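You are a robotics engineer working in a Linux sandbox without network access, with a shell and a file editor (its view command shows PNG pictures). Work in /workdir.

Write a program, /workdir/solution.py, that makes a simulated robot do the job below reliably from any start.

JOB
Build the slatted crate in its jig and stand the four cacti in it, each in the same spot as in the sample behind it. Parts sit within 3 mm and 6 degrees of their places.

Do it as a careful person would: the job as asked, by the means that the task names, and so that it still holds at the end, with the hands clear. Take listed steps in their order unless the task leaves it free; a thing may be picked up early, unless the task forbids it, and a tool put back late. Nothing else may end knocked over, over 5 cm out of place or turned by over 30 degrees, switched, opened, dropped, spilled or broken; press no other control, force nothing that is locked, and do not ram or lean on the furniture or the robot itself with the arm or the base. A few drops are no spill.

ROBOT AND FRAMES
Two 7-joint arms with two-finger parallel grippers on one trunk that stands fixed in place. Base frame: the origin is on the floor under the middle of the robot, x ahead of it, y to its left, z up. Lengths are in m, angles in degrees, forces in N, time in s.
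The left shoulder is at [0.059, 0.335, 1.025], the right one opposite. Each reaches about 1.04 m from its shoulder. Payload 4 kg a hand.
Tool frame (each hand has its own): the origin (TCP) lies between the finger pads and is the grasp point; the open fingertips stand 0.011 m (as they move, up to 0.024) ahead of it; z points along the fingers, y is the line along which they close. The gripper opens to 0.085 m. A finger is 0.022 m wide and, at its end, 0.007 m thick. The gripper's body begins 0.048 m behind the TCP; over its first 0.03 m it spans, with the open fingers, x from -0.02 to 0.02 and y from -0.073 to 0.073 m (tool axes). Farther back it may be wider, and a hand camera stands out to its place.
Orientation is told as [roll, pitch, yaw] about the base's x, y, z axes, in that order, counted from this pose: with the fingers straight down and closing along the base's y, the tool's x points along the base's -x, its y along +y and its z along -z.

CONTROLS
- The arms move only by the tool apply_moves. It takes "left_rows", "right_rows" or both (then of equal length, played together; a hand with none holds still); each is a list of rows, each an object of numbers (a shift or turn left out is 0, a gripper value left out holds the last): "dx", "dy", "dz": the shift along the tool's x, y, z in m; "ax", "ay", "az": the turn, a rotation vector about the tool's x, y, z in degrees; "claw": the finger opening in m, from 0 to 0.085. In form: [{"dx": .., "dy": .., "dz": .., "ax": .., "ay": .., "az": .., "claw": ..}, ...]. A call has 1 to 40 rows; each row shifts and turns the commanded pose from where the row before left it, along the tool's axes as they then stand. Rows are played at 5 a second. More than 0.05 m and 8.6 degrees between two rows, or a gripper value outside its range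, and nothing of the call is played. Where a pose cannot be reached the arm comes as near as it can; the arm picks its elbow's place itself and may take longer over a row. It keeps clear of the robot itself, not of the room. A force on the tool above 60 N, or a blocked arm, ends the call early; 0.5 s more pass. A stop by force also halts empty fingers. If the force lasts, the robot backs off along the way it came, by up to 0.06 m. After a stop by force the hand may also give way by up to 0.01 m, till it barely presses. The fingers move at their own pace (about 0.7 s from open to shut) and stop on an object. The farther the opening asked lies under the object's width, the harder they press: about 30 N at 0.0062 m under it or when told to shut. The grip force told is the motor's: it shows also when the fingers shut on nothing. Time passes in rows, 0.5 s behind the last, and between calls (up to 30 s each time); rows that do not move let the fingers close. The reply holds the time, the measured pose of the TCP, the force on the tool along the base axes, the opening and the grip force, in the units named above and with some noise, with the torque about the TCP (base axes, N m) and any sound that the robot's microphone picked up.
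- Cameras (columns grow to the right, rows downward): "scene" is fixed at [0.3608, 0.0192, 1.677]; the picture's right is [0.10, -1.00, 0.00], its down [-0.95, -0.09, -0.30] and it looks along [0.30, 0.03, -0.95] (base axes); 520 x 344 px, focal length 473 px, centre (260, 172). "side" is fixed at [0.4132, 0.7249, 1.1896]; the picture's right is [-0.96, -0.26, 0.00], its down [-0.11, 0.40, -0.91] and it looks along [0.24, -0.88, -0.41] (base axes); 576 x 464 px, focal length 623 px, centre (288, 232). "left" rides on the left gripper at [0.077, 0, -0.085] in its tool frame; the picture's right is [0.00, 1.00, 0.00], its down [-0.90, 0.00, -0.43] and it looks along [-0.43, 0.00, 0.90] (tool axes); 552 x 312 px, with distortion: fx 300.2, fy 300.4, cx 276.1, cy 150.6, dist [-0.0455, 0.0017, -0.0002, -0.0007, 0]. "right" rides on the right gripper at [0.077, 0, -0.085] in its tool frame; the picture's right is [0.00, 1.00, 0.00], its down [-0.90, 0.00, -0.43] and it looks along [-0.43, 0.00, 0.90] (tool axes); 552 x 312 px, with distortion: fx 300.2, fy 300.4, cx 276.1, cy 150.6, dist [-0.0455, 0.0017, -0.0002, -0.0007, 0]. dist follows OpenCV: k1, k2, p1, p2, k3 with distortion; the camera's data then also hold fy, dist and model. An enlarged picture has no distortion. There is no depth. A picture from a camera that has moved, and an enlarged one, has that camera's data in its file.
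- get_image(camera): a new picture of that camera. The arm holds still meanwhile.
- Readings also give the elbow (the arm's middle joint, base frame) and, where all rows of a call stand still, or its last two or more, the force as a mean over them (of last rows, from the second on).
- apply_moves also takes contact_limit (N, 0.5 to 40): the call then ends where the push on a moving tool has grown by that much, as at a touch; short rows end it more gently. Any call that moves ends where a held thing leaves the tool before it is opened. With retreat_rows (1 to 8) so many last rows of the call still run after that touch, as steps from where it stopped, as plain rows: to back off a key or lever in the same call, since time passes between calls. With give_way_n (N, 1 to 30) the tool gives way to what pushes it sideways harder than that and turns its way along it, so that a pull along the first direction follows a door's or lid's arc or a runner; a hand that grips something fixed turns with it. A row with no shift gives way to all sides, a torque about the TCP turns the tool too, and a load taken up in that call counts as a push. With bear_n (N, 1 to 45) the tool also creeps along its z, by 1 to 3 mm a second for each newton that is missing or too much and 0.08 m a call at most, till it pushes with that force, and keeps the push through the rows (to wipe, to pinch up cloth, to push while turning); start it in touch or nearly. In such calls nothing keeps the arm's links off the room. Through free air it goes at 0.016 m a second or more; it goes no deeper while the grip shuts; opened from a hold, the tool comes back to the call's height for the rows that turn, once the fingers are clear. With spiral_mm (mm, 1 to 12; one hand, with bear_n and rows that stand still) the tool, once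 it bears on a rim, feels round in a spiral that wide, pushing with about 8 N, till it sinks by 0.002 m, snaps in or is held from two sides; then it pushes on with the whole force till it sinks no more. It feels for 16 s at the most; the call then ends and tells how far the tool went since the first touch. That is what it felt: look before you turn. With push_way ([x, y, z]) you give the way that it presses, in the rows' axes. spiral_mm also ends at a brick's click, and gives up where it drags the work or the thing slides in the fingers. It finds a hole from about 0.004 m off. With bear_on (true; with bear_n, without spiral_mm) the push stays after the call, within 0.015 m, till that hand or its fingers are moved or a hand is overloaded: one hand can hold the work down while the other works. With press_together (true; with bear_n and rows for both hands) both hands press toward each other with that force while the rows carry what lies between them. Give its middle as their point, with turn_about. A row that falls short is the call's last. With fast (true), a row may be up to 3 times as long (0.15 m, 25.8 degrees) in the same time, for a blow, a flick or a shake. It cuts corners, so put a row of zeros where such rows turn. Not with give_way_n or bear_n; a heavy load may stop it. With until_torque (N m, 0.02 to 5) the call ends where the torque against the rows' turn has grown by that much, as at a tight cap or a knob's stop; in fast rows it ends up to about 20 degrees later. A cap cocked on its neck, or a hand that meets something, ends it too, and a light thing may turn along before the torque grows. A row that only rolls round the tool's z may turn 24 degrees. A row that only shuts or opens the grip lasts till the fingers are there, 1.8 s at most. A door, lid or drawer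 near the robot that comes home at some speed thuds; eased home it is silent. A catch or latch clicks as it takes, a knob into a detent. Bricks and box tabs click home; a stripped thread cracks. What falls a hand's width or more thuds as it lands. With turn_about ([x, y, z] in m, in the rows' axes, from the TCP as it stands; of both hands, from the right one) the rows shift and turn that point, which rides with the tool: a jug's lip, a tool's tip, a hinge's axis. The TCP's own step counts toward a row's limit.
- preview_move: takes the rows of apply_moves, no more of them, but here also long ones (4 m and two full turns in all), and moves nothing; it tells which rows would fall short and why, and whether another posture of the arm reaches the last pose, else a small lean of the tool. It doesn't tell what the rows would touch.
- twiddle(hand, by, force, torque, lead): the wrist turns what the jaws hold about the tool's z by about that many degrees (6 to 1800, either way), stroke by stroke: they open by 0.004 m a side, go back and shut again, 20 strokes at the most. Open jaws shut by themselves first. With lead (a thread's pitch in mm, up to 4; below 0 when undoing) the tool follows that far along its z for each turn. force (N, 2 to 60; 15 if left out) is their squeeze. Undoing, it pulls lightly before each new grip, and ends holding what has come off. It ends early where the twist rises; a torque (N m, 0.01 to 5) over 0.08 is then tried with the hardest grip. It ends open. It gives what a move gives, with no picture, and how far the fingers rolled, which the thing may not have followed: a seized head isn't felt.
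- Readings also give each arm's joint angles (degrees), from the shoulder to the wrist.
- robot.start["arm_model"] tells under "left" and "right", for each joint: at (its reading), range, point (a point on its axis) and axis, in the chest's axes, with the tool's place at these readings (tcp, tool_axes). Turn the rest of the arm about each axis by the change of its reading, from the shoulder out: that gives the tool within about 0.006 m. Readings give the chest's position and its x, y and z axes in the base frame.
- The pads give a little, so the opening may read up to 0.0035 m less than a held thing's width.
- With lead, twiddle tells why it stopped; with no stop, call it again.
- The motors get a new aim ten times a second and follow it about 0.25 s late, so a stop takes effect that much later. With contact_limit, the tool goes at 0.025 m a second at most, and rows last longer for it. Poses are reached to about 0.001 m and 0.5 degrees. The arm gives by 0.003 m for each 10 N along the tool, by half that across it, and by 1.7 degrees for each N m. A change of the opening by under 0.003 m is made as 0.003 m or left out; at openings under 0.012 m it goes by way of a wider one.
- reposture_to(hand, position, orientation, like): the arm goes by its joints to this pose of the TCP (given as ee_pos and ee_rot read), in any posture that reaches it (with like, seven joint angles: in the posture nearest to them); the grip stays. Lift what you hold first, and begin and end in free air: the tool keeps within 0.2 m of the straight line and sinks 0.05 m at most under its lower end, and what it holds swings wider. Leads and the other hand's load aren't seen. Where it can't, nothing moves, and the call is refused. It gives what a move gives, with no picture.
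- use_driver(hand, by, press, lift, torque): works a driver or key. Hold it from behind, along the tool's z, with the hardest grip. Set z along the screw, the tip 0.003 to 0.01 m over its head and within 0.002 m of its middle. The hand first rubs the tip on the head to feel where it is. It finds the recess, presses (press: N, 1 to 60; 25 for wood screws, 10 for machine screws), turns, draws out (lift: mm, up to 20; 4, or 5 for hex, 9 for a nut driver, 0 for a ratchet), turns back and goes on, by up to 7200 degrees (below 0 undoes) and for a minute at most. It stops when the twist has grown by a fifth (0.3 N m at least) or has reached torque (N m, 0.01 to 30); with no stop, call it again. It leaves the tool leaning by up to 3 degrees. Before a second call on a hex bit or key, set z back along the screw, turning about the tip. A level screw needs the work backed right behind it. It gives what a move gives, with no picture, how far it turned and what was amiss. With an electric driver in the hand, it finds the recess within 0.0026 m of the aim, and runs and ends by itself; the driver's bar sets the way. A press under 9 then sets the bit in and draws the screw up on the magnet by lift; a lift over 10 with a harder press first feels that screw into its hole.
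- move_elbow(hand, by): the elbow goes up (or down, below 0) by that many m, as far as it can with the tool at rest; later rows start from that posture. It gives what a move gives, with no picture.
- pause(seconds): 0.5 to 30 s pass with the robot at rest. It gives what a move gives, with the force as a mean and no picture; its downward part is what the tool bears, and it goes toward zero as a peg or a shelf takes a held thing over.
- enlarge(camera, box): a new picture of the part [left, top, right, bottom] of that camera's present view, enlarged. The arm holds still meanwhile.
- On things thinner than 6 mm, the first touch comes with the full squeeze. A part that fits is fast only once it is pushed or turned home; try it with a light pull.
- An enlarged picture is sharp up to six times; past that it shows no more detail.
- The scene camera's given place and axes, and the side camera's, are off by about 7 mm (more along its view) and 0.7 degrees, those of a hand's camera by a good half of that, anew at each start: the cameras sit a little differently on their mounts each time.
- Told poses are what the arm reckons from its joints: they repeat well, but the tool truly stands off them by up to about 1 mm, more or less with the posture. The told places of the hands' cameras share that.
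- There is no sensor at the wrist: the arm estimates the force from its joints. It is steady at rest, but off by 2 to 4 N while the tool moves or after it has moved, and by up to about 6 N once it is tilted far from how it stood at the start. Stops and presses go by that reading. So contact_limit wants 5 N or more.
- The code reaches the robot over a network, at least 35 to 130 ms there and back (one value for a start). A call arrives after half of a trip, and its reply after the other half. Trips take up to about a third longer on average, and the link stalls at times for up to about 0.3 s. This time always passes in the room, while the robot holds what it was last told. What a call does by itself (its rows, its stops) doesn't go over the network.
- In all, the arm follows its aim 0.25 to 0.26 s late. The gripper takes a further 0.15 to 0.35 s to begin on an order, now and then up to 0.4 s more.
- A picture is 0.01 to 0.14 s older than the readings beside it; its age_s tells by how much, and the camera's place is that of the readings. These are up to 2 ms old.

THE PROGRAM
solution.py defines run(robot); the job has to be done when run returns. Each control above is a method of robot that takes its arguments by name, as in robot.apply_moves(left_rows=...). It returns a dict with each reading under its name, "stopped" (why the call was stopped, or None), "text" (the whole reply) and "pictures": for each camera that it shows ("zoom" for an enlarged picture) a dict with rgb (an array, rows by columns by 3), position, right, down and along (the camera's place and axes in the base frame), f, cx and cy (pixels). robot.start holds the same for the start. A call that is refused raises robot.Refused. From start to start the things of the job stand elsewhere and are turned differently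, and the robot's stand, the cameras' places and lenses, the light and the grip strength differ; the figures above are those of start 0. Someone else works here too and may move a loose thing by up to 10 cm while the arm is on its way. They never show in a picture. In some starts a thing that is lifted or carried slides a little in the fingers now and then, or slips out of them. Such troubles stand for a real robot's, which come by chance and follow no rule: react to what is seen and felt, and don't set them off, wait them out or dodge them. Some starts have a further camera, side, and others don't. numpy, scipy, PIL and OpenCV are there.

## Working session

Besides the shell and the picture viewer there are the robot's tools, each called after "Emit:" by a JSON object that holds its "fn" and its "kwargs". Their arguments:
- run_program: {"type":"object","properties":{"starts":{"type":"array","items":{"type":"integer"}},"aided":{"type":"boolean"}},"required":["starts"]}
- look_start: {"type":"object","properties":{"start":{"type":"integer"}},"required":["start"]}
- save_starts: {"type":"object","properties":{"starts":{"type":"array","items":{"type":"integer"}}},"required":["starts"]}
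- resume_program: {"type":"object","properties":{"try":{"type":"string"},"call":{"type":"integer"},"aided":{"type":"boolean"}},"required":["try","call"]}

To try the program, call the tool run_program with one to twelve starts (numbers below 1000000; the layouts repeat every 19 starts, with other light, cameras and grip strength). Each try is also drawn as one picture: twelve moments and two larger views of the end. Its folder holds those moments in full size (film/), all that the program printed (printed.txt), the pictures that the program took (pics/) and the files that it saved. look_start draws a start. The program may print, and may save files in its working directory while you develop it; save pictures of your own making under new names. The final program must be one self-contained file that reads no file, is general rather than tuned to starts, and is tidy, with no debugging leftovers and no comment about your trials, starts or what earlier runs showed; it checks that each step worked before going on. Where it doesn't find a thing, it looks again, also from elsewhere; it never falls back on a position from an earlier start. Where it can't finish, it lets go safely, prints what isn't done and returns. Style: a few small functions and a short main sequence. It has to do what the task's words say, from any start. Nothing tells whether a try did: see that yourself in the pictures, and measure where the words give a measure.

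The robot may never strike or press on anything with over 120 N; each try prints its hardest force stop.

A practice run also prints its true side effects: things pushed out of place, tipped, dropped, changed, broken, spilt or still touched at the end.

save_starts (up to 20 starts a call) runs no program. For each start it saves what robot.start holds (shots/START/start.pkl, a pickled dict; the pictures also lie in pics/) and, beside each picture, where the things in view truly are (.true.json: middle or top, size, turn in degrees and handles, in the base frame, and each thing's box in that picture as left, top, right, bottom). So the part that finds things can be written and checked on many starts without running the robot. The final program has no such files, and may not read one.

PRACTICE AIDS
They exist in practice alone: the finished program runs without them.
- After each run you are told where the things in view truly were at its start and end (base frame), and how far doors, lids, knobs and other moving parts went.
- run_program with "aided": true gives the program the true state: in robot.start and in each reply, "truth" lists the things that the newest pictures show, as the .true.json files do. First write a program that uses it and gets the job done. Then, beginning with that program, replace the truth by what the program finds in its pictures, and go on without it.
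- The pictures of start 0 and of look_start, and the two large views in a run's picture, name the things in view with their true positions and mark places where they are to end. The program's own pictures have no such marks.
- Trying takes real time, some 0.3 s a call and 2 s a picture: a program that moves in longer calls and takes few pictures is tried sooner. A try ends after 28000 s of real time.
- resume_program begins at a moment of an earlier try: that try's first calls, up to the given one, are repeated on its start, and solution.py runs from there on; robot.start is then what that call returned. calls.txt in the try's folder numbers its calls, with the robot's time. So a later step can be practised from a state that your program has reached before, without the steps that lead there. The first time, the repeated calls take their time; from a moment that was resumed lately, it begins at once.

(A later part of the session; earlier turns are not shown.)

```bash
cd /workdir && cat src/b_vision.py | tail -n +1 | head -5 >/dev/null; cat src/c_parts.py src/d_survey.py
```

```text
# ---------------------------------------------------------------- the cacti

def beads(*lines):
    """Spheres (x, y, z, radius) strung along lines whose corners are given the same way."""
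    return np.concatenate([np.linspace(a, b, int(norm(np.subtract(a, b)) / 2) + 2)[:-1]
                           for line in lines for a, b in zip(line, line[1:])] + [[line[-1] for line in lines]])


def stem(x, y, top, radius):
    return [(x, y, 28, radius), (x, y, top - radius, radius)]


def branch(x, fork, top):
    return [(x / 2, 0, fork, 3.4), (x, 0, fork, 3.4), (x, 0, top - 3.4, 3.4)]


# A cactus's frame lies under the middle of its pot. Each kind has its green stems, its flower, the
# colours of pot and flower, and the width, heights and directions at which the plant can be held.
Kind = namedtuple("Kind", "stems flower pot bloom width heights turns")
ALL_ROUND = range(0, 360, 15)
KINDS = {
    "barrel": Kind(beads([(0, 0, 33, 12), (0, 0, 40.5, 13.2), (0, 0, 45.5, 12.8)]), [(0, 0, 58, 4)],
                   "red", "pink", 25, (41, 46), ALL_ROUND),
    "cluster": Kind(beads(stem(1.1, 5.2, 78, 4.9), stem(-4, -2.5, 68.5, 5.4), stem(5.8, -2.8, 54, 4.4)),
                    [(-4, -2.5, 70, 3.4)], "grey", "white", 19, (50, 55), range(-3, 357, 60)),
    "column": Kind(beads(stem(0, 0, 80, 7.5)), [(0, 0, 82, 3.8)], "yellow", "yellow", 14.5, (58, 65), ALL_ROUND),
    "saguaro": Kind(beads(stem(0, 0, 92.3, 6.2), branch(12, 55, 81), branch(-12, 64.5, 84)), [],
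                    "blue", None, 12.5, (66, 74), (-9, 0, 9, 171, 180, 189)),
}
POT = np.concatenate([np.c_[circle(0, 0, radius), [z] * 20] for radius, z in ((9.4, 0), (13.5, 17), (13.5, 25.5))])
SOIL_EDGES = edges(circle(0, 0, 11.6, 30)[::-1], 25.5, step=1.2)


def hidden(points, eye, spheres):
    """Which points have a sphere on their line of sight, in front of them or behind."""
    sight = (points - eye) / norm(points - eye, axis=1, keepdims=True)
    centres = spheres[:, :3] - eye
    return ((centres ** 2).sum(axis=1) - (sight @ centres.T) ** 2 < (spheres[:, 3] - 0.03) ** 2).any(axis=1)


def crown(kind):
    """The pattern of a cactus's top."""
    x, y, z, radius = kind.stems[kind.stems[:, 2].argmax()]
    pattern = [("green", 1, (x, y, z + radius) - axis(10, 16, 22))]
    if kind.flower:
        return pattern + [(kind.bloom, 1, kind.flower[0][:3] + 1.5 * lattice([-1, 1], [-1, 1], [0]))]
    return pattern + [("green", 0.5, axis(z, z + 3))]


def cactus_model(kind, close=False):
    """The outlines of the green stems and of the pot; for a close fit, also the soil's edge and a grey pot's sheen."""
    stems, plant = kind.stems, np.array([*kind.stems, *kind.flower])

    def model(view, pose):
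        eye = carry(inv(pose), [view.pose[:3, 3]])[0]
        distance = norm(stems[:, :3] - eye, axis=1, keepdims=True)
        sight, sine = (stems[:, :3] - eye) / distance, stems[:, 3:] / distance
        across = np.cross(sight, (0, 0, 1))
        across /= norm(across, axis=1, keepdims=True)
        normals = np.array([c * across + s * np.cross(sight, across) for c, s in circle(0, 0, 1, 40)])
        points = (stems[:, :3] + stems[:, 3:] * (normals * np.sqrt(1 - sine ** 2) - sight * sine)).reshape(-1, 3)
        green = np.stack([points, points + 0.1 * np.cross(normals, sight).reshape(-1, 3)], axis=1)
        pot = view.pixels(carry(pose, POT)).astype(np.float32)
        hull = POT[cv2.convexHull(pot, clockwise=True, returnPoints=False)[:, 0]]
        sides = zip(hull, np.roll(hull, -1, axis=0))
        near = SOIL_EDGES[close & (SOIL_EDGES[:, 0, :2] @ eye[:2] > 0)]
        rim = np.concatenate([pieces_of(a, b, 2.0) for a, b in sides] + [near])
        glaze = 1.3 * view.colours[kind.pot] + (view.white / 30 if close and kind.pot == "grey" else 0)
        return [(1.3 * view.colours["green"], green[~hidden(points, eye, plant) & (points[:, 2] > 27)]),
                (glaze, rim[~hidden(rim[:, 0], eye, plant)])]
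    return model


# ---------------------------------------------------------------- the parts

def slat_outline(view, pose):
    """A slat before any background: its top if seen edge-on, else the rim of what looks like its face."""
    eye = carry(inv(pose), [view.pose[:3, 3]])[0]
    if abs(eye[1]) < 20:
        return wooden(SLAT_EDGES)(view, pose)
    face, halves = int(np.sign(eye[1])), []
    rim = SLAT_RIM[:, ::-face] + [0, 1.4 * face, 0]
    for half in (-1, 1):
        probes = view.pixels(carry(pose, lattice(half * np.arange(16, 34, 2), [1.5 * face], np.arange(-7, 3))))
        shade = [np.median(read(view.shades[..., channel], probes)) for channel in range(3)]
        halves.append((-1.5 * ramp(norm(view.shades - shade, axis=2), 0.08, 0.45), rim[half * rim[:, 0, 0] > 0]))
    return halves


# A grip is the hand's pose in the part's frame, the openings to hold, take and let go, a cost,
# and whether it is one for a fallen part, where the fingertips may land on what the part lies on.
Grip = namedtuple("Grip", "pose width wide loose cost fallen", defaults=[False])


def grip_at(height, depth, yaw, pitch, width, cost=0.0):
    """A grip on the part's z axis at that height, with the fingertips so deep beyond it."""
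    pose = frame(z=height, yaw=yaw, pitch=pitch) @ frame(z=-depth)
    return Grip(pose, width, width + 11, max(width + 6, 13), cost + abs(pitch - 6) / 15)


class Part:
    """A thing to be moved, with its pose as last seen and its seat in the crate's frame.

    slack, wobble and settle bound how far it may be off on the table, in the hand and (about its foot) in
    its seat. rise is the lift that frees it. Over its seat, entry is the height at which it is lined up,
    clear the one from which it is tried, pokes times between two looks, and leeway the one to let go at.
    Once fallen, it is known by its look and shape, and can be taken by its spans: each a point, the axis
    that is to run between the fingers, and a width."""
    turns, foot, middle, pokes, leeway, tolerance, flat = (0,), frame(), frame(), 1, 3, (3, 3, 3), True

    def __init__(self, name, pose, seat):
        self.name, self.pose, self.seat, self.done = name, pose, seat, False
        self.grip = self.held = None
        self.slot = pose

    def spheres(self):
        return shifted(self.pose, self.bulk)

    @property
    def tilt(self):
        return np.degrees(np.arccos(np.clip(self.pose[2, 2], -1, 1)))

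    @property
    def clear(self):
        return self.entry

    def lowest(self, pose):
        return (shifted(pose, self.bulk) @ [0, 0, 1, -1]).min()

    def resting(self, pose, ground=TABLE):
        """The pose, lifted as far as it reaches into the ground."""
        return raised(pose, max(ground - self.lowest(pose), 0))

    def standing(self, view, guess, spread):
        """Its upright pose near a guess, and the agreement; the top of a wooden part must also have its colour."""
        pose, score = locate([view], self.model, guess, spread)
        return pose, score * (evidence([view], self.top, pose[None])[0] if self.flat else 1)

    def fallen_grips(self):
        """Grips from above by which it can be picked up as it lies, and then handed over."""
        for point, along, width in self.spans:
            sag = self.flat * width / 2 * abs(self.pose[2, 2 - along])
            heading = np.degrees(np.arctan2(self.pose[1, along], self.pose[0, along]))
            for yaw, roll, pitch in lattice([heading, heading + 180], [0, -9, 9, -18, 18], [0, -12, 12, -24, 24]):
                pose = frame(*carry(self.pose, [point])[0] - (0, 0, sag), roll, pitch, yaw) @ frame(z=-6 - tuck(width))
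                wide = min(width + 11, 85)
                yield Grip(inv(self.pose) @ pose, width, wide, wide, abs(roll) / 4 + abs(pitch) / 8, True)

    def squared(self, held):
        """Its pose in the hand as the jaws leave it: free only to slide and turn in the plane between them."""
        return frames(values_of(held @ self.grip.pose) * [1, 0, 1, 0, 1, 0]) @ inv(self.grip.pose)

    def apart(self, pose, other):
        """The farthest that any point of the part goes from one pose to the other."""
        return norm(carry(pose, self.bulk[:, :3]) - carry(other, self.bulk[:, :3]), axis=1).max()


class Side(Part):
    model = outline = staticmethod(wooden(SIDE_EDGES))
    shape = staticmethod(wireframe(SIDE_BOXES))
    look = [("pale", 1, lattice([-62, -30, 0, 30, 62], [0], [-52, -31, -8])),
            ("pale", 1, lattice([-58, 58], [-12], [-3, -30, -56])),
            ("pale", -2, np.r_[lattice([-74, 74], [-6], [-5, -30, -60]), lattice([-36, 0, 36], [0], [1, -73])])]
    top = [("pale", 1, lattice(np.arange(-60, 61, 10), [0], [-4]))]
    spans = [((x, 0, -36), 0, 64) for x in (-34, 34)] + [((x, -8, -36), 2, 12) for x in (-58, 58)]
    bulk = np.concatenate([block((-64, 0, -66), (64, 0, -6), 12, 2)]
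                          + [block((x, -8, -60), (x, -8, -6), 9, 6.5) for x in (-58, 58)])
    grips = [grip_at(-12, 10, yaw, pitch, 3) for yaw in (0, 180) for pitch in range(-30, 31, 5)]
    slack, wobble, settle = (10, 12, 0.9, 0.5, 0.5, 4), (6, 0.4, 9, 0, 6, 0), (1.5, 0.8, 6, 7, 4, 0.8)
    rise, entry, clear, pokes, foot, middle = 40, 28, 13, 6, frame(0, -9, -59), frame(z=-31)


class Slat(Part):
    model, outline = staticmethod(wooden(SLAT_EDGES)), staticmethod(slat_outline)
    shape = staticmethod(wireframe(SLAT_BOXES))
    look = [("pale", 1, lattice([-36, -18, 0, 18, 36], [0], [-6, 0, 6])),
            ("pale", -1, np.r_[lattice([-45, 45], [0], [-5, 0, 5]), lattice([-26, -9, 9, 26], [0], [-12, 12])])]
    top = [("pale", 1, lattice(np.arange(-36, 37, 6), [0], [8]))]
    spans = [((-31, 0, 0), 0, 19), ((31, 0, 0), 0, 19), ((0, 0, 0), 2, 80)]
    bulk = block((-38, 0, -7.5), (38, 0, 6.5), 10, 1.5)
    grips = [grip_at(25, 26 / np.cos(np.radians(pitch)) - 11 * abs(np.tan(np.radians(pitch))), yaw, pitch, 3)
             for yaw in (0, 180) for pitch in range(-18, 19, 3)]
    slack, wobble, settle = (30, 12, 0.9, 0.5, 0.5, 4), (6, 0.4, 8, 0, 6, 0), (2, 3, 10, 0.5, 16, 6)
    turns, rise, leeway = (0, 180), 30, 6

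    @property
    def entry(self):
        return 75 - self.seat[2, 3]


class Cactus(Part):
    slack, wobble, settle = (10, 10, 0.9, 0.5, 0.5, 25), (5, 2.5, 9, 1.5, 6, 20), (4, 4, 7, 10, 10, 20)
    turns, entry, leeway = range(0, 360, 30), 76, 4.5
    middle, tolerance, flat = frame(z=42), (3.5, 3.5, 5), False

    def __init__(self, name, seat):
        super().__init__(name + " cactus", None, seat)
        self.kind = kind = KINDS[name]
        self.model = self.outline = cactus_model(kind, close=True)
        self.shape, self.spans = cactus_model(kind), [((0, 0, 17), 2, 27), ((0, 0, 38), 2, kind.width)]
        self.bulk = np.array([*kind.stems[::2], *kind.flower, (0, 0, 10, 10.5), (0, 0, 20, 14)])
        top = (self.bulk[:, 2] + self.bulk[:, 3]).max()
        self.rise = top - kind.heights[0] + 24
        self.look = [("green", 2, kind.stems[kind.stems[:, 2] > 32][::2, :3]),
                     ("green", -1, axis(6, 14, top + 6)), (kind.pot, 1, np.r_[axis(4, 12), ring(6, 6, 18)[::2]]),
                     *crown(kind)]
        self.grips = [grip_at(height, 12, yaw, pitch, kind.width, 0.5 * shallow) for yaw in kind.turns
                      for shallow, height in enumerate(kind.heights) for pitch in range(-40, 41, 8)]
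        self.grips += [grip_at(22, 8, yaw, pitch, 27, 2) for yaw in ALL_ROUND for pitch in (-48, 48)]


# ---------------------------------------------------------------- surveying the table

# A pattern lists a colour, its weight, and the points over a thing's foot that show it.
JIG_LOOK = [("board", 1, ring(61, 78, 6)), ("white", 1, ring(42, 56, 16)), ("table", 0.5, ring(76, 96, 0))]
SLAT_RACK_LOOK = [("board", 1, ring(105, 52, 5)), ("table", 1, ring(118, 65, 0)),
                  ("board", 0.5, lattice([-80, -40, 0, 40, 80], [-18, 18], [5]))]
SIDE_RACK_LOOK = [("board", 1, ring(46, 73, 5)[:15]), ("table", 1, ring(58, 86, 0)[:15]),
                  ("table", -1, ring(25, 60, 60)), ("board", -1, ring(20, 50, 55)), ("green", -1, ring(25, 60, 65)),
                  ("white", 0.5, lattice([-25, 23], [-58, 58], [73]))]
SAMPLE_LOOK = [("green", 1, lattice([-17.5, 17.5], [-23, 23], [46, 54, 62])), ("green", -1, ring(50, 58, 50)),
               ("table", -1, ring(50, 58, 50)), ("white", 0.5, lattice([-42, 42], [-58, 58], [59]))]
PLANT_LOOK = [("green", 1, axis(36, 43, 50)), ("green", -1, ring(24, 24, 40))]
BARE_LOOK = [("table", 1, np.r_[ring(26, 26, 0), ring(12, 12, 0)])]


def evidence(views, pattern, places):
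    """How well the views show a pattern at each of some places, which are spots or poses."""
    total = 0
    for colour, weight, points in pattern:
        shown, seen = 0, 0.2
        for view in views:
            pixels = view.pixels(places[:, None] + points if places.ndim == 2 else carry(places, points))
            free = read(view.free, pixels, order=0)
            shown, seen = shown + free * read(view.colours[colour], pixels), seen + free
        total = total + weight * (shown / seen).mean(axis=1)
    return total / sum(max(weight, 0) for _, weight, _ in pattern)


def table_spots(step):
    return lattice(np.arange(480, 980, step), np.arange(-480, 420, step), [TABLE])


def find_fixture(views, pattern, taken):
    """Where a jig or rack stands on the table, away from the poses taken, and how clear that is."""
    spots = table_spots(8)
    for pose in taken:
        spots = spots[norm(spots - pose[:3, 3], axis=1) > 120]
    spots = spots[evidence(views, pattern, spots).argmax()] + lattice(*[np.arange(-8, 9, 2)] * 2, [0])
    scores = evidence(views, pattern, spots)
    return frame(*spots[scores.argmax()]), scores.max()


def find_sample(views, crate):
    """Roughly where the sample stands behind the jig."""
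    spots = crate[:3, 3] + lattice(np.arange(100, 320, 3), np.arange(-200, 200, 3), [22])
    best = (-np.inf, None)
    for yaw in range(-42, 43, 6):
        pattern = [(colour, weight, carry(frame(yaw=yaw), points)) for colour, weight, points in SAMPLE_LOOK]
        scores = evidence(views, pattern, spots)
        if scores.max() > best[0]:
            best = (scores.max(), frame(*spots[scores.argmax()], yaw=yaw))
    return best[1]


def best_order(scores):
    """The kinds, hole by hole, that suit a table of scores best, and their lead over the next best order."""
    totals = {order: sum(row[kind] for row, kind in zip(scores, order)) for order in itertools.permutations(KINDS)}
    first, second = sorted(totals, key=totals.get, reverse=True)[:2]
    return first, totals[first] - totals[second]


def likely_spots(views, spots, count):
    """The spots at which something slim and green stands, the clearest first."""
    scores, found = evidence(views, PLANT_LOOK, spots), []
    while len(found) < count and scores.max() > 0.3:
        found.append(spots[scores.argmax()])
        scores[norm(spots - found[-1], axis=1) < 25] = 0
    return found


def fit_cactus(views, kind, spot, within):
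    """The best pose of this kind of cactus standing near a spot, and its agreement."""
    yaws, model = [0] if kind.turns is ALL_ROUND else range(0, 360, 45), cactus_model(kind)
    fits = [locate(views, model, frame(*spot, yaw=yaw), [within, within, 0, 0, 0, 24]) for yaw in yaws]
    pose, score = max(fits, key=lambda fit: fit[1])
    colours = [(colour, weight, carry(pose, points) - pose[:3, 3]) for colour, weight, points in crown(kind)]
    colours.append((kind.pot, 1, lattice([-11], [-5, 0, 5], [10, 19])))
    return pose, (score + evidence(views, colours, pose[None, :3, 3])[0]) / 2


def likely_poses(views, part, spots, count):
    """The poses near the spots, standing, leaning or lying, that look most like a part."""
    def likeness(middles):
        return evidence(views, part.look, middles.reshape(-1, 4, 4) @ inv(part.middle)).reshape(middles.shape[:-2])

    spots = spots[evidence(views, [(part.look[0][0], 1, axis(0))], spots) > 0.75]
    if not len(spots):
        return []
    rolls = CHANCE.choice([-90, -90, -65, -35, 0, 35, 65, 90, 90] if part.flat else [5, 30, 55, 75, 90, 90], 30000)
    poses = frames(np.c_[CHANCE.choice(spots, len(rolls)), rolls, 0 * rolls, CHANCE.uniform(0, 360, len(rolls))])
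    poses = poses @ frames(lattice(*[[0]] * 5, CHANCE.choice(part.turns, len(rolls))))
    poses = poses[np.argsort(-likeness(poses))[:count]]
    for size in np.geomspace(5, 0.8, 16):
        tried = poses[:, None] @ frames(np.r_[[[0] * 6], CHANCE.normal(0, size, (59, 6))] * [1, 1, 1, 2, 2, 2])
        scores = likeness(tried)
        poses = tried[np.arange(len(poses)), scores.argmax(axis=1)]
    scores = scores.max(axis=1)
    return list(poses[np.argsort(-scores)[:(scores > 0.3).sum()]] @ inv(part.middle))


def fit_standing(views, part, guess):
    """The best pose of a wooden part that stands upright near a guess, and its agreement with each view by itself."""
    pose = part.resting(frames(values_of(guess @ part.middle) * [1, 1, 1, 0, 0, 1]) @ inv(part.middle), TABLE + 12)
    for spread in ((20, 14, 16, 0, 0, 7), (20, 2, 3, 0, 3, 3)):
        pose, _ = locate(views, part.model, pose, spread)
    return pose, np.mean([part.standing(view, pose, (5, 2, 0, 0, 0, 2))[1] for view in views])


def fit_fallen(views, part, guess):
    """The best pose of a part that stands, leans or lies near a guess, and its agreement."""
    spot, best, tried = (guess @ part.middle)[:3, 3], (guess, 0.0), []
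    spots = spot + lattice(*[np.arange(-24, 25, 3)] * 2, np.arange(-15, 13, 3))
    for pose in [guess] + likely_poses(views, part, spots, 40):
        if len(tried) < 8 and all(part.apart(pose, other) > 8 for other in tried):
            tried.append(pose)
            pose, joint = locate(views, part.shape, pose, (3, 3, 3, 7, 4, 4 if part.flat else 25), pose @ part.middle)
            single = [locate([view], part.shape, pose, (5, 5, 0, 0, 0, 2), frame(*spot))[1] for view in views]
            best = max(best, (pose, np.mean(single + [joint])), key=lambda fit: fit[1])
    fits = [fit_standing(views, part, pose) for pose in (guess, guess @ frame(yaw=180), best[0]) if part.flat]
    return max((fit for fit in fits if fit[1] > 0.58), key=lambda fit: fit[1], default=best)


def fit_held(views, part, expected, pivot):
    """The best pose of a part that may have slid or turned between the fingertips (the pivot), and its agreement."""
    fits, wide = [], lattice([0, -11, 11, -22, 22] if part.flat else [0], [0, -11, 11, -22, 22, -33, 33])
    for changes in (wide[:3], wide[3:]):
        guesses = [pivot @ frame(x, pitch=turn) @ inv(pivot) @ expected for x, turn in changes]
        fits += [locate(views, part.outline, guess, part.wobble, pivot) for guess in guesses]
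        pose, score = max(fits, key=lambda fit: fit[1] - 0.005 * sum(mismatch(fit[0], expected)))
        if score > 0.52:
            break
    return pose, score


def calibrate(hand, crate):
    """Learn how the hand's camera sits on its mount, from the crate's floor and the fingers; gives the floor's pose."""
    floor, matches, tips = wooden(FLOOR_EDGES), [], {}
    hand.other.rest()
    for yaw, pitch, distance in ((0, -12, 290), (90, 10, 260), (270, 0, 270), (180, 25, 250)):
        hand.move(hand.aiming(crate[:3, 3], distance, yaw * hand.side, pitch), opening=AJAR)
        view = hand.look(carry(crate, FLOOR_EDGES[:, 0]), 20)
        tips[view.with_fingers()] = hand.pose
        pose, _ = locate([view], floor, crate, [22, 22, 0, 0, 0, 6])
        pose, score = locate([view], floor, pose, [4, 4, 14, 1, 1, 1])
        if score > 0.5:
            matches += matched(traced([view], floor, pose), pose, 0.7)
    if len(matches) < 3:
        raise Stuck("the crate's floor cannot be made out")

    def place(values, view):
        return view.pose @ inv(view.told @ frames(values[:6])) @ tips.get(view, crate @ frames(values[6:]))

    values, spread = np.zeros(12), np.array([12, 12, 25, 2, 2, 2, 30, 30, 0.3, 0.1, 0.1, 10])
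    for tolerance in (10, 2):
        values = adjusted(matches, place, spread, values, tolerance)
    for view in tips:
        pose, _ = locate([view], fingertips(hand.opening), place(values, view), [0, 3, 0, 0, 0, 0])
        matches += matched(traced([view], fingertips(hand.opening), pose), pose, 0.7)
    for tolerance in (2, 0.4):
        values = adjusted(matches, place, spread, values, tolerance)
    hand.mount = frames(values[:6])
    return crate @ frames(values[6:])
```

```bash
cd /workdir && sed -n 1,300p src/e_job.py
```

```text
# ---------------------------------------------------------------- planning

SILL = block((SILL_EDGE, -500, 900), (SILL_EDGE + 30, 500, 920), 20, 5)
SAMPLE_BULK = np.r_[block((-48, -62, -29), (48, 62, 53), 14, 5), block((-20, -30, 66), (20, 30, 79), 14, 6)]
ASIDES = [frame(yaw=137.5 * n) @ frame(0.42 * n ** 0.5) @ frame(yaw=-137.5 * n) for n in range(36)]
LANDING = 9
Plan = namedtuple("Plan", "cost hand grip goal")


def clearance(poses, opening, spheres):
    """The least gap between a hand in these poses and the spheres."""
    boxes = hand_boxes(opening)
    middles, halves, least = boxes.mean(axis=1), (boxes[:, 1] - boxes[:, 0]) / 2, 80.0
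    for pose in poses:
        local = shifted(inv(pose), spheres)
        local = local[norm(local[:, :2], axis=1) < 180]
        gaps = norm(np.maximum(np.abs(local[:, None, :3] - middles) - halves, 0), axis=2) - local[:, 3:]
        over_table = (carry(pose, middles)[:, 2] - halves @ np.abs(pose[2, :3])).min() - TABLE
        least = min(gaps.min(initial=least), over_table)
    return least


def way(hand, pose, rise):
    """Poses along a hand's way up from a pose: first straight up, then to the travelling height."""
    low = hand.over(pose, rise)
    high = hand.aloft(low, OVER_ALL + 50)
    return [pose, hand.over(pose, rise / 2), low, frame(*(high - low)[:3, 3] / 2) @ low, high]


def effort(hand, pose, upright, rise, opening, spheres):
    """A cost for coming down to a pose, the last of the way without leaning; infinite if there is no room."""
    cost = max(hand.strain(pose), hand.strain(raised(pose, upright)))
    gap = clearance(way(hand, pose, rise), opening, spheres) if cost < np.inf else 0
    return cost + max(10 - gap, 0) / 2 if gap > 2.5 else np.inf


def best_plan(hands, part, grips, goals, spheres, handed=False):
    """The easiest way to take a part and bring it to one of the goals (pairs of pose and cost), if any."""
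    best, starts = Plan(np.inf, None, None, None), []
    for hand, grip in itertools.product(hands, grips):
        taking = 0 if handed else effort(hand, part.pose @ grip.pose, 10, part.rise, grip.wide, spheres)
        starts.append((taking + grip.cost, hand, grip))
    for start, hand, grip in sorted(starts, key=lambda entry: entry[0]):
        for goal, cost in goals:
            swing = abs(hand.turn_of(goal @ grip.pose)[2] - hand.turn_of(part.pose @ grip.pose)[2])
            cost += start + swing / 180 * (0.5 + abs(angles(grip.pose)[1]) / 15)
            if cost < best.cost:
                cost += effort(hand, goal @ grip.pose, part.entry, part.entry, grip.loose, spheres)
                best = Plan(cost, hand, grip, goal) if cost < best.cost else best
    return best if best.hand else None


def meeting(giver, hold, grip, place):
    """The easiest pose for a part to pass from a hold of one hand to a grip of the other, and its cost."""
    a, b = hold.pose[:3, 2], grip.pose[:3, 2]
    y, z = giver.side * (a - b) / norm(a - b), (a + b) / norm(a + b)
    fork = frame(*grip.pose[:3, 3])
    fork[:3, :3] = np.column_stack([np.cross(y, z), y, z])
    poses = [frame(*place, 0, pitch, yaw) @ inv(fork) for pitch in (-10, -25) for yaw in (0, -25, 25)]
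    costs = [giver.strain(pose @ hold.pose) + giver.other.strain(pose @ grip.pose) for pose in poses]
    return poses[np.argmin(costs)], min(costs) + abs(a @ b) * 3


def passing_grips(giver, part, hold, place):
    """The grips by which the other hand can take a part out of a hold."""
    body = shifted(raised(hold.pose, 2 * TABLE), hand_bulk(hold.wide, 7))
    for grip in part.grips:
        grip = grip._replace(wide=grip.width + 22)
        if -0.3 < hold.pose[:3, 2] @ grip.pose[:3, 2] < 0.35:
            gap = clearance([raised(grip.pose, 2 * TABLE + by) for by in (0, 25, 60)], grip.wide, body)
            if gap > 5:
                yield grip._replace(cost=grip.cost + max(15 - gap, 0) + meeting(giver, hold, grip, place)[1])


def best_rescue(hands, part, goals, spheres, fixtures, place):
    """The easiest hand and hold to pick up a fallen part, with a plan for the other hand to go on; or None."""
    starts = []
    for hand, hold in itertools.product(hands, part.fallen_grips()):
        pose = raised(part.pose @ hold.pose, LANDING)
        if clearance([pose], hold.wide, part.spheres()) > 0.5:
            starts.append((hold.cost + effort(hand, pose, 10, 30, hold.wide, np.r_[spheres, fixtures]), hand, hold))
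    for cost, hand, hold in sorted(starts, key=lambda entry: entry[0])[:12]:
        if cost < np.inf:
            plan = best_plan([hand.other], part, passing_grips(hand, part, hold, place), goals, spheres, handed=True)
            if plan:
                return hand, hold, plan
    return None


# ---------------------------------------------------------------- the work

class Job:
    """What is known of the table, and the steps that the hands take on it."""

    def __init__(self, robot):
        self.hands = left, right = Hand(robot, "left"), Hand(robot, "right")
        left.other, right.other = right, left
        self.crate, self.sample = frame(), None
        self.parts, self.fixtures = [], []
        self.views, self.first_views, self.before = [], [], []

    @property
    def sides(self):
        return self.parts[:2]

    def overlook(self, x, y, points=None):
        """Pictures from both hands, held high on either side of a place on the table."""
        share, y = np.clip((x - 640) / 220, -0.7, 1.2), np.clip(y, -260, 260)
        leftward = y + 160 > self.hands[0].pose[1, 3]
        for hand in self.hands[::1 if leftward else -1]:
            target = (640 + 220 * share, y + 160 * hand.side, 750)
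            hand.travel(hand.aiming(target, 470 + 50 * share, 0, 4 - 18 * share), opening=AJAR)
        return [hand.look(points) for hand in self.hands]

    def find_crate(self):
        """Find the jig, and set the cameras right by the floor that lies in it."""
        for x, y in ((660, -50), (760, 50), (560, 0)):
            jig, score = find_fixture(self.overlook(x, y), JIG_LOOK, [])
            if score > 0.5:
                floors = [calibrate(hand, raised(jig, 18)) for hand in self.hands]
                self.hands[1].rest()
                return frames(np.mean([values_of(floor) for floor in floors], axis=0))
        raise Stuck("the jig was not found")

    def find_rack(self, name, pattern, pieces, slots, bulk):
        """The poses of the parts that stand in a rack."""
        pieces = np.concatenate([moved(slot, pieces) for slot in slots])
        for x, y in ((660, -50), (760, -150), (760, 100), (560, 0)):
            rack, likeness = find_fixture(self.overlook(x, self.crate[1, 3] + y), pattern, [self.crate])
            views = self.overlook(*rack[:2, 3], carry(rack, pieces[:, 0]))
            rack, score = locate(views, wooden(pieces), rack, (14, 14, 0, 0, 0, 8))
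            if likeness + score > 0.85:
                self.fixtures.append(shifted(rack, bulk))
                return [rack @ slot for slot in slots]
        raise Stuck(f"the {name} were not found")

    def read_sample(self):
        """Find the sample; gives a cactus for each hole, to be stood and turned as there."""
        scores = [dict.fromkeys(KINDS, 0.0) for _ in HOLES]
        for aside in (0, -70, 70, -130):
            rough = find_sample(self.overlook(880, self.crate[1, 3] + aside), self.crate)
            views = self.overlook(rough[0, 3], rough[1, 3] + aside, carry(rough, TOP_EDGES[:, 0]))
            self.sample, score = locate(views, wooden(TOP_EDGES), rough, (14, 14, 3, 0, 0, 8))
            if score < 0.35:
                continue
            fits = [{name: fit_cactus(views, kind, (self.sample @ hole)[:3, 3], 3) for name, kind in KINDS.items()}
                    for hole in HOLES]
            for row, fit in zip(scores, fits):
                row.update({name: row[name] + fit[name][1] for name in KINDS})
            order, lead = best_order(scores)
            if lead > 0.25:
                turns = [angles(inv(self.sample) @ fit[name][0])[2] for name, fit in zip(order, fits)]
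                return [Cactus(name, hole @ frame(yaw=turn)) for name, hole, turn in zip(order, HOLES, turns)]
        raise Stuck("the sample cannot be read")

    def survey(self):
        """Find the crate's floor, read the sample and find every part."""
        for hand in self.hands:
            hand.rest()
        self.crate = self.find_crate()
        self.fixtures = [shifted(self.crate, JIG_BULK)]
        slats = self.find_rack("end slats", SLAT_RACK_LOOK, SLAT_EDGES, SLAT_SLOTS, SLAT_RACK_BULK)
        sides = self.find_rack("sides", SIDE_RACK_LOOK, SIDE_EDGES, SIDE_SLOTS, SIDE_RACK_BULK)
        self.parts = [Side("side", *poses) for poses in zip(sides, SIDE_SEATS)]
        self.parts += [Slat("end slat", *poses) for poses in zip(slats, SLAT_SEATS)]
        self.parts += sorted(self.read_sample(), key=lambda cactus: cactus.kind.stems[:, 2].max())
        self.find_cacti()
        self.first_views = self.views

    def loose_cacti(self):
        return [part for part in self.parts if isinstance(part, Cactus) and not part.done]

    def glance(self):
        return self.overlook(640, self.crate[1, 3] - 50)

    def scan(self):
        """Take pictures of the whole table."""
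        far = self.overlook(860, self.crate[1, 3] - 50)
        self.views = self.glance() + far

    def spots(self, step, *boxes):
        """Spots all over the table, but for some crates."""
        spots = table_spots(step)
        for box in boxes:
            spots = spots[(np.abs(carry(inv(box), spots)[:, :2]) > [58, 72]).any(axis=1)]
        return spots

    def find_cacti(self):
        """Look over the whole table for the cacti that are not yet in the crate, standing or fallen."""
        self.scan()
        missing = self.loose_cacti()
        for spot in likely_spots(self.views, self.spots(3, self.sample, self.crate), len(missing) + 4):
            if missing:
                views = self.overlook(*spot[:2], spot + lattice([-8, 8], [-8, 8], [0, 95]))
                fits = [(*fit_cactus(views, cactus.kind, spot, 10), cactus) for cactus in missing]
                pose, score, cactus = max(fits, key=lambda fit: fit[1])
                if score > 0.47:
                    cactus.pose = pose
                    missing.remove(cactus)
        for cactus in missing:
            self.find_fallen(cactus)

    def leads(self, part):
        """Rough poses for a part: where things have changed since work on it began, or else since the survey."""
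        for earlier, crates in ((self.before, [self.sample]), (self.first_views, [self.sample, self.crate])):
            spots = (self.spots(4, *crates)[:, None] + axis(*range(2, 90, 6))).reshape(-1, 3)
            yield from likely_poses(list(map(View.since, self.views, earlier)) or self.views, part, spots, 80)

    def find_fallen(self, part):
        """Look for a part that has fallen somewhere; True if it is found."""
        taken = [(other.pose @ other.middle)[:3, 3] for other in self.parts
                 if other is not part and other.pose is not None and other.name == part.name]
        reach, best, tried = norm(shifted(inv(part.middle), part.bulk)[:, :3], axis=1).max() + 10, (None, 0.4), []
        for guess in self.leads(part):
            spot = (guess @ part.middle)[:3, 3]
            if len(tried) == 5 or best[1] > 0.58:
                break
            if all(norm(spot - other) > 25 for other in tried):
                tried.append(spot)
                views = self.overlook(*spot[:2], spot + ring(reach, reach, 0))
                pose, score = fit_fallen(views, part, guess)
                if score > best[1] and all(norm((pose @ part.middle)[:3, 3] - other) > 8 for other in taken):
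                    best = (pose, score)
        if best[0] is not None:
            part.pose = part.resting(best[0])
        return best[0] is not None

    def search(self, part):
        """Look for a lost part; a wooden one that has not fallen anywhere is next looked for in its rack."""
        if isinstance(part, Cactus):
            return self.find_cacti()
        self.scan()
        if not self.find_fallen(part):
            part.pose = part.slot

    def obstacles(self, without):
        others = [part.spheres() for part in self.parts if part.pose is not None and part not in without]
        return np.concatenate([SILL, shifted(self.sample, SAMPLE_BULK)] + others)

    def seats(self, part):
        return [(self.crate @ part.seat @ frame(yaw=turn), 0.5 * (turn != 0)) for turn in part.turns]

    def parking(self, part):
        """Goals where a part can stand aside: across the battens, in its rack, or on bare table before the jig."""
        if isinstance(part, Side):
            return [(self.crate @ frame(z=68, yaw=angles(part.seat)[2]), 0.0)]
        if isinstance(part, Slat):
            return [(part.slot @ frame(yaw=turn), 0.0) for turn in part.turns]
        spots = carry(self.crate, lattice(np.arange(-165, -104, 15), np.arange(-280, 61, 10), [-18]))
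        gaps = norm(spots[:, None, :2] - self.obstacles([])[:, :2], axis=2).min(axis=1)
        bare = evidence(self.views, BARE_LOOK, spots) > 0.6
        scores = np.minimum(gaps, 90) * bare - 0.02 * norm(spots - self.crate[:3, 3], axis=1)
        return [(frame(*spots[scores.argmax()], yaw=turn), 0.0) for turn in part.turns if scores.max() > 30]

    def clear_the_way(self, part):
        """Stand aside the cactus that is in the way, or else the part itself, to take it differently."""
        cacti = [cactus for cactus in self.loose_cacti() if cactus.pose is not None]
        plans = (best_plan(self.hands, part, part.grips, goals, self.obstacles([part] + cacti))
                 for goals in (self.seats(part), self.parking(part)))
        for wish in filter(None, plans):
            poses = way(wish.hand, part.pose @ wish.grip.pose, part.rise) + [wish.goal @ wish.grip.pose]
            gaps = {cactus: clearance(poses, wish.grip.wide, cactus.spheres()) for cactus in cacti} | {part: 3}
            for cactus in sorted(cacti, key=gaps.get):
                plan = self.fetch(cactus, self.parking(cactus)) if gaps[cactus] <= 3 else None
                if plan:
                    return self.stand(plan.hand, cactus, plan.goal)
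        raise Stuck("there is no room to take it")

    def fetch(self, part, goals):
        """Take a part in a way that suits one of the goals; gives the plan, or None if there is no such way."""
        for _ in range(6):
            plan = best_plan(self.hands, part, part.grips, goals, self.obstacles([part]))
            if plan is None:
                return None
            self.hover(plan.hand, part, plan.grip, part.rise)
            if self.look_over(plan.hand, part) < 8:
                self.pinch(plan.hand, part, plan.grip, part.rise)
                self.lift(plan.hand, part, plan.grip, part.rise)
                return plan
        raise Lost(part, "it cannot be made out clearly")

    def rescue(self, part):
        """Pick up a fallen part and pass it to the other hand; gives that hand's plan, or None if there is none."""
        place, fixtures = carry(self.crate, [(-60, -130, 180)])[0], np.concatenate(self.fixtures)
        for _ in range(4):
            rescue = best_rescue(self.hands, part, self.seats(part), self.obstacles([part]), fixtures, place)
            if rescue is None:
                return None
            hand, hold, plan = rescue
            self.hover(hand, part, hold, 40)
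            if self.look_over(hand, part) < 4:
                self.pinch(hand, part, hold, 40)
                self.lift(hand, part, hold, 40)
                self.hand_over(hand, part, plan.grip, meeting(hand, hold, plan.grip, place)[0])
                return plan
        raise Lost(part, "it cannot be made out clearly")

    def hand_over(self, giver, part, grip, pose):
```

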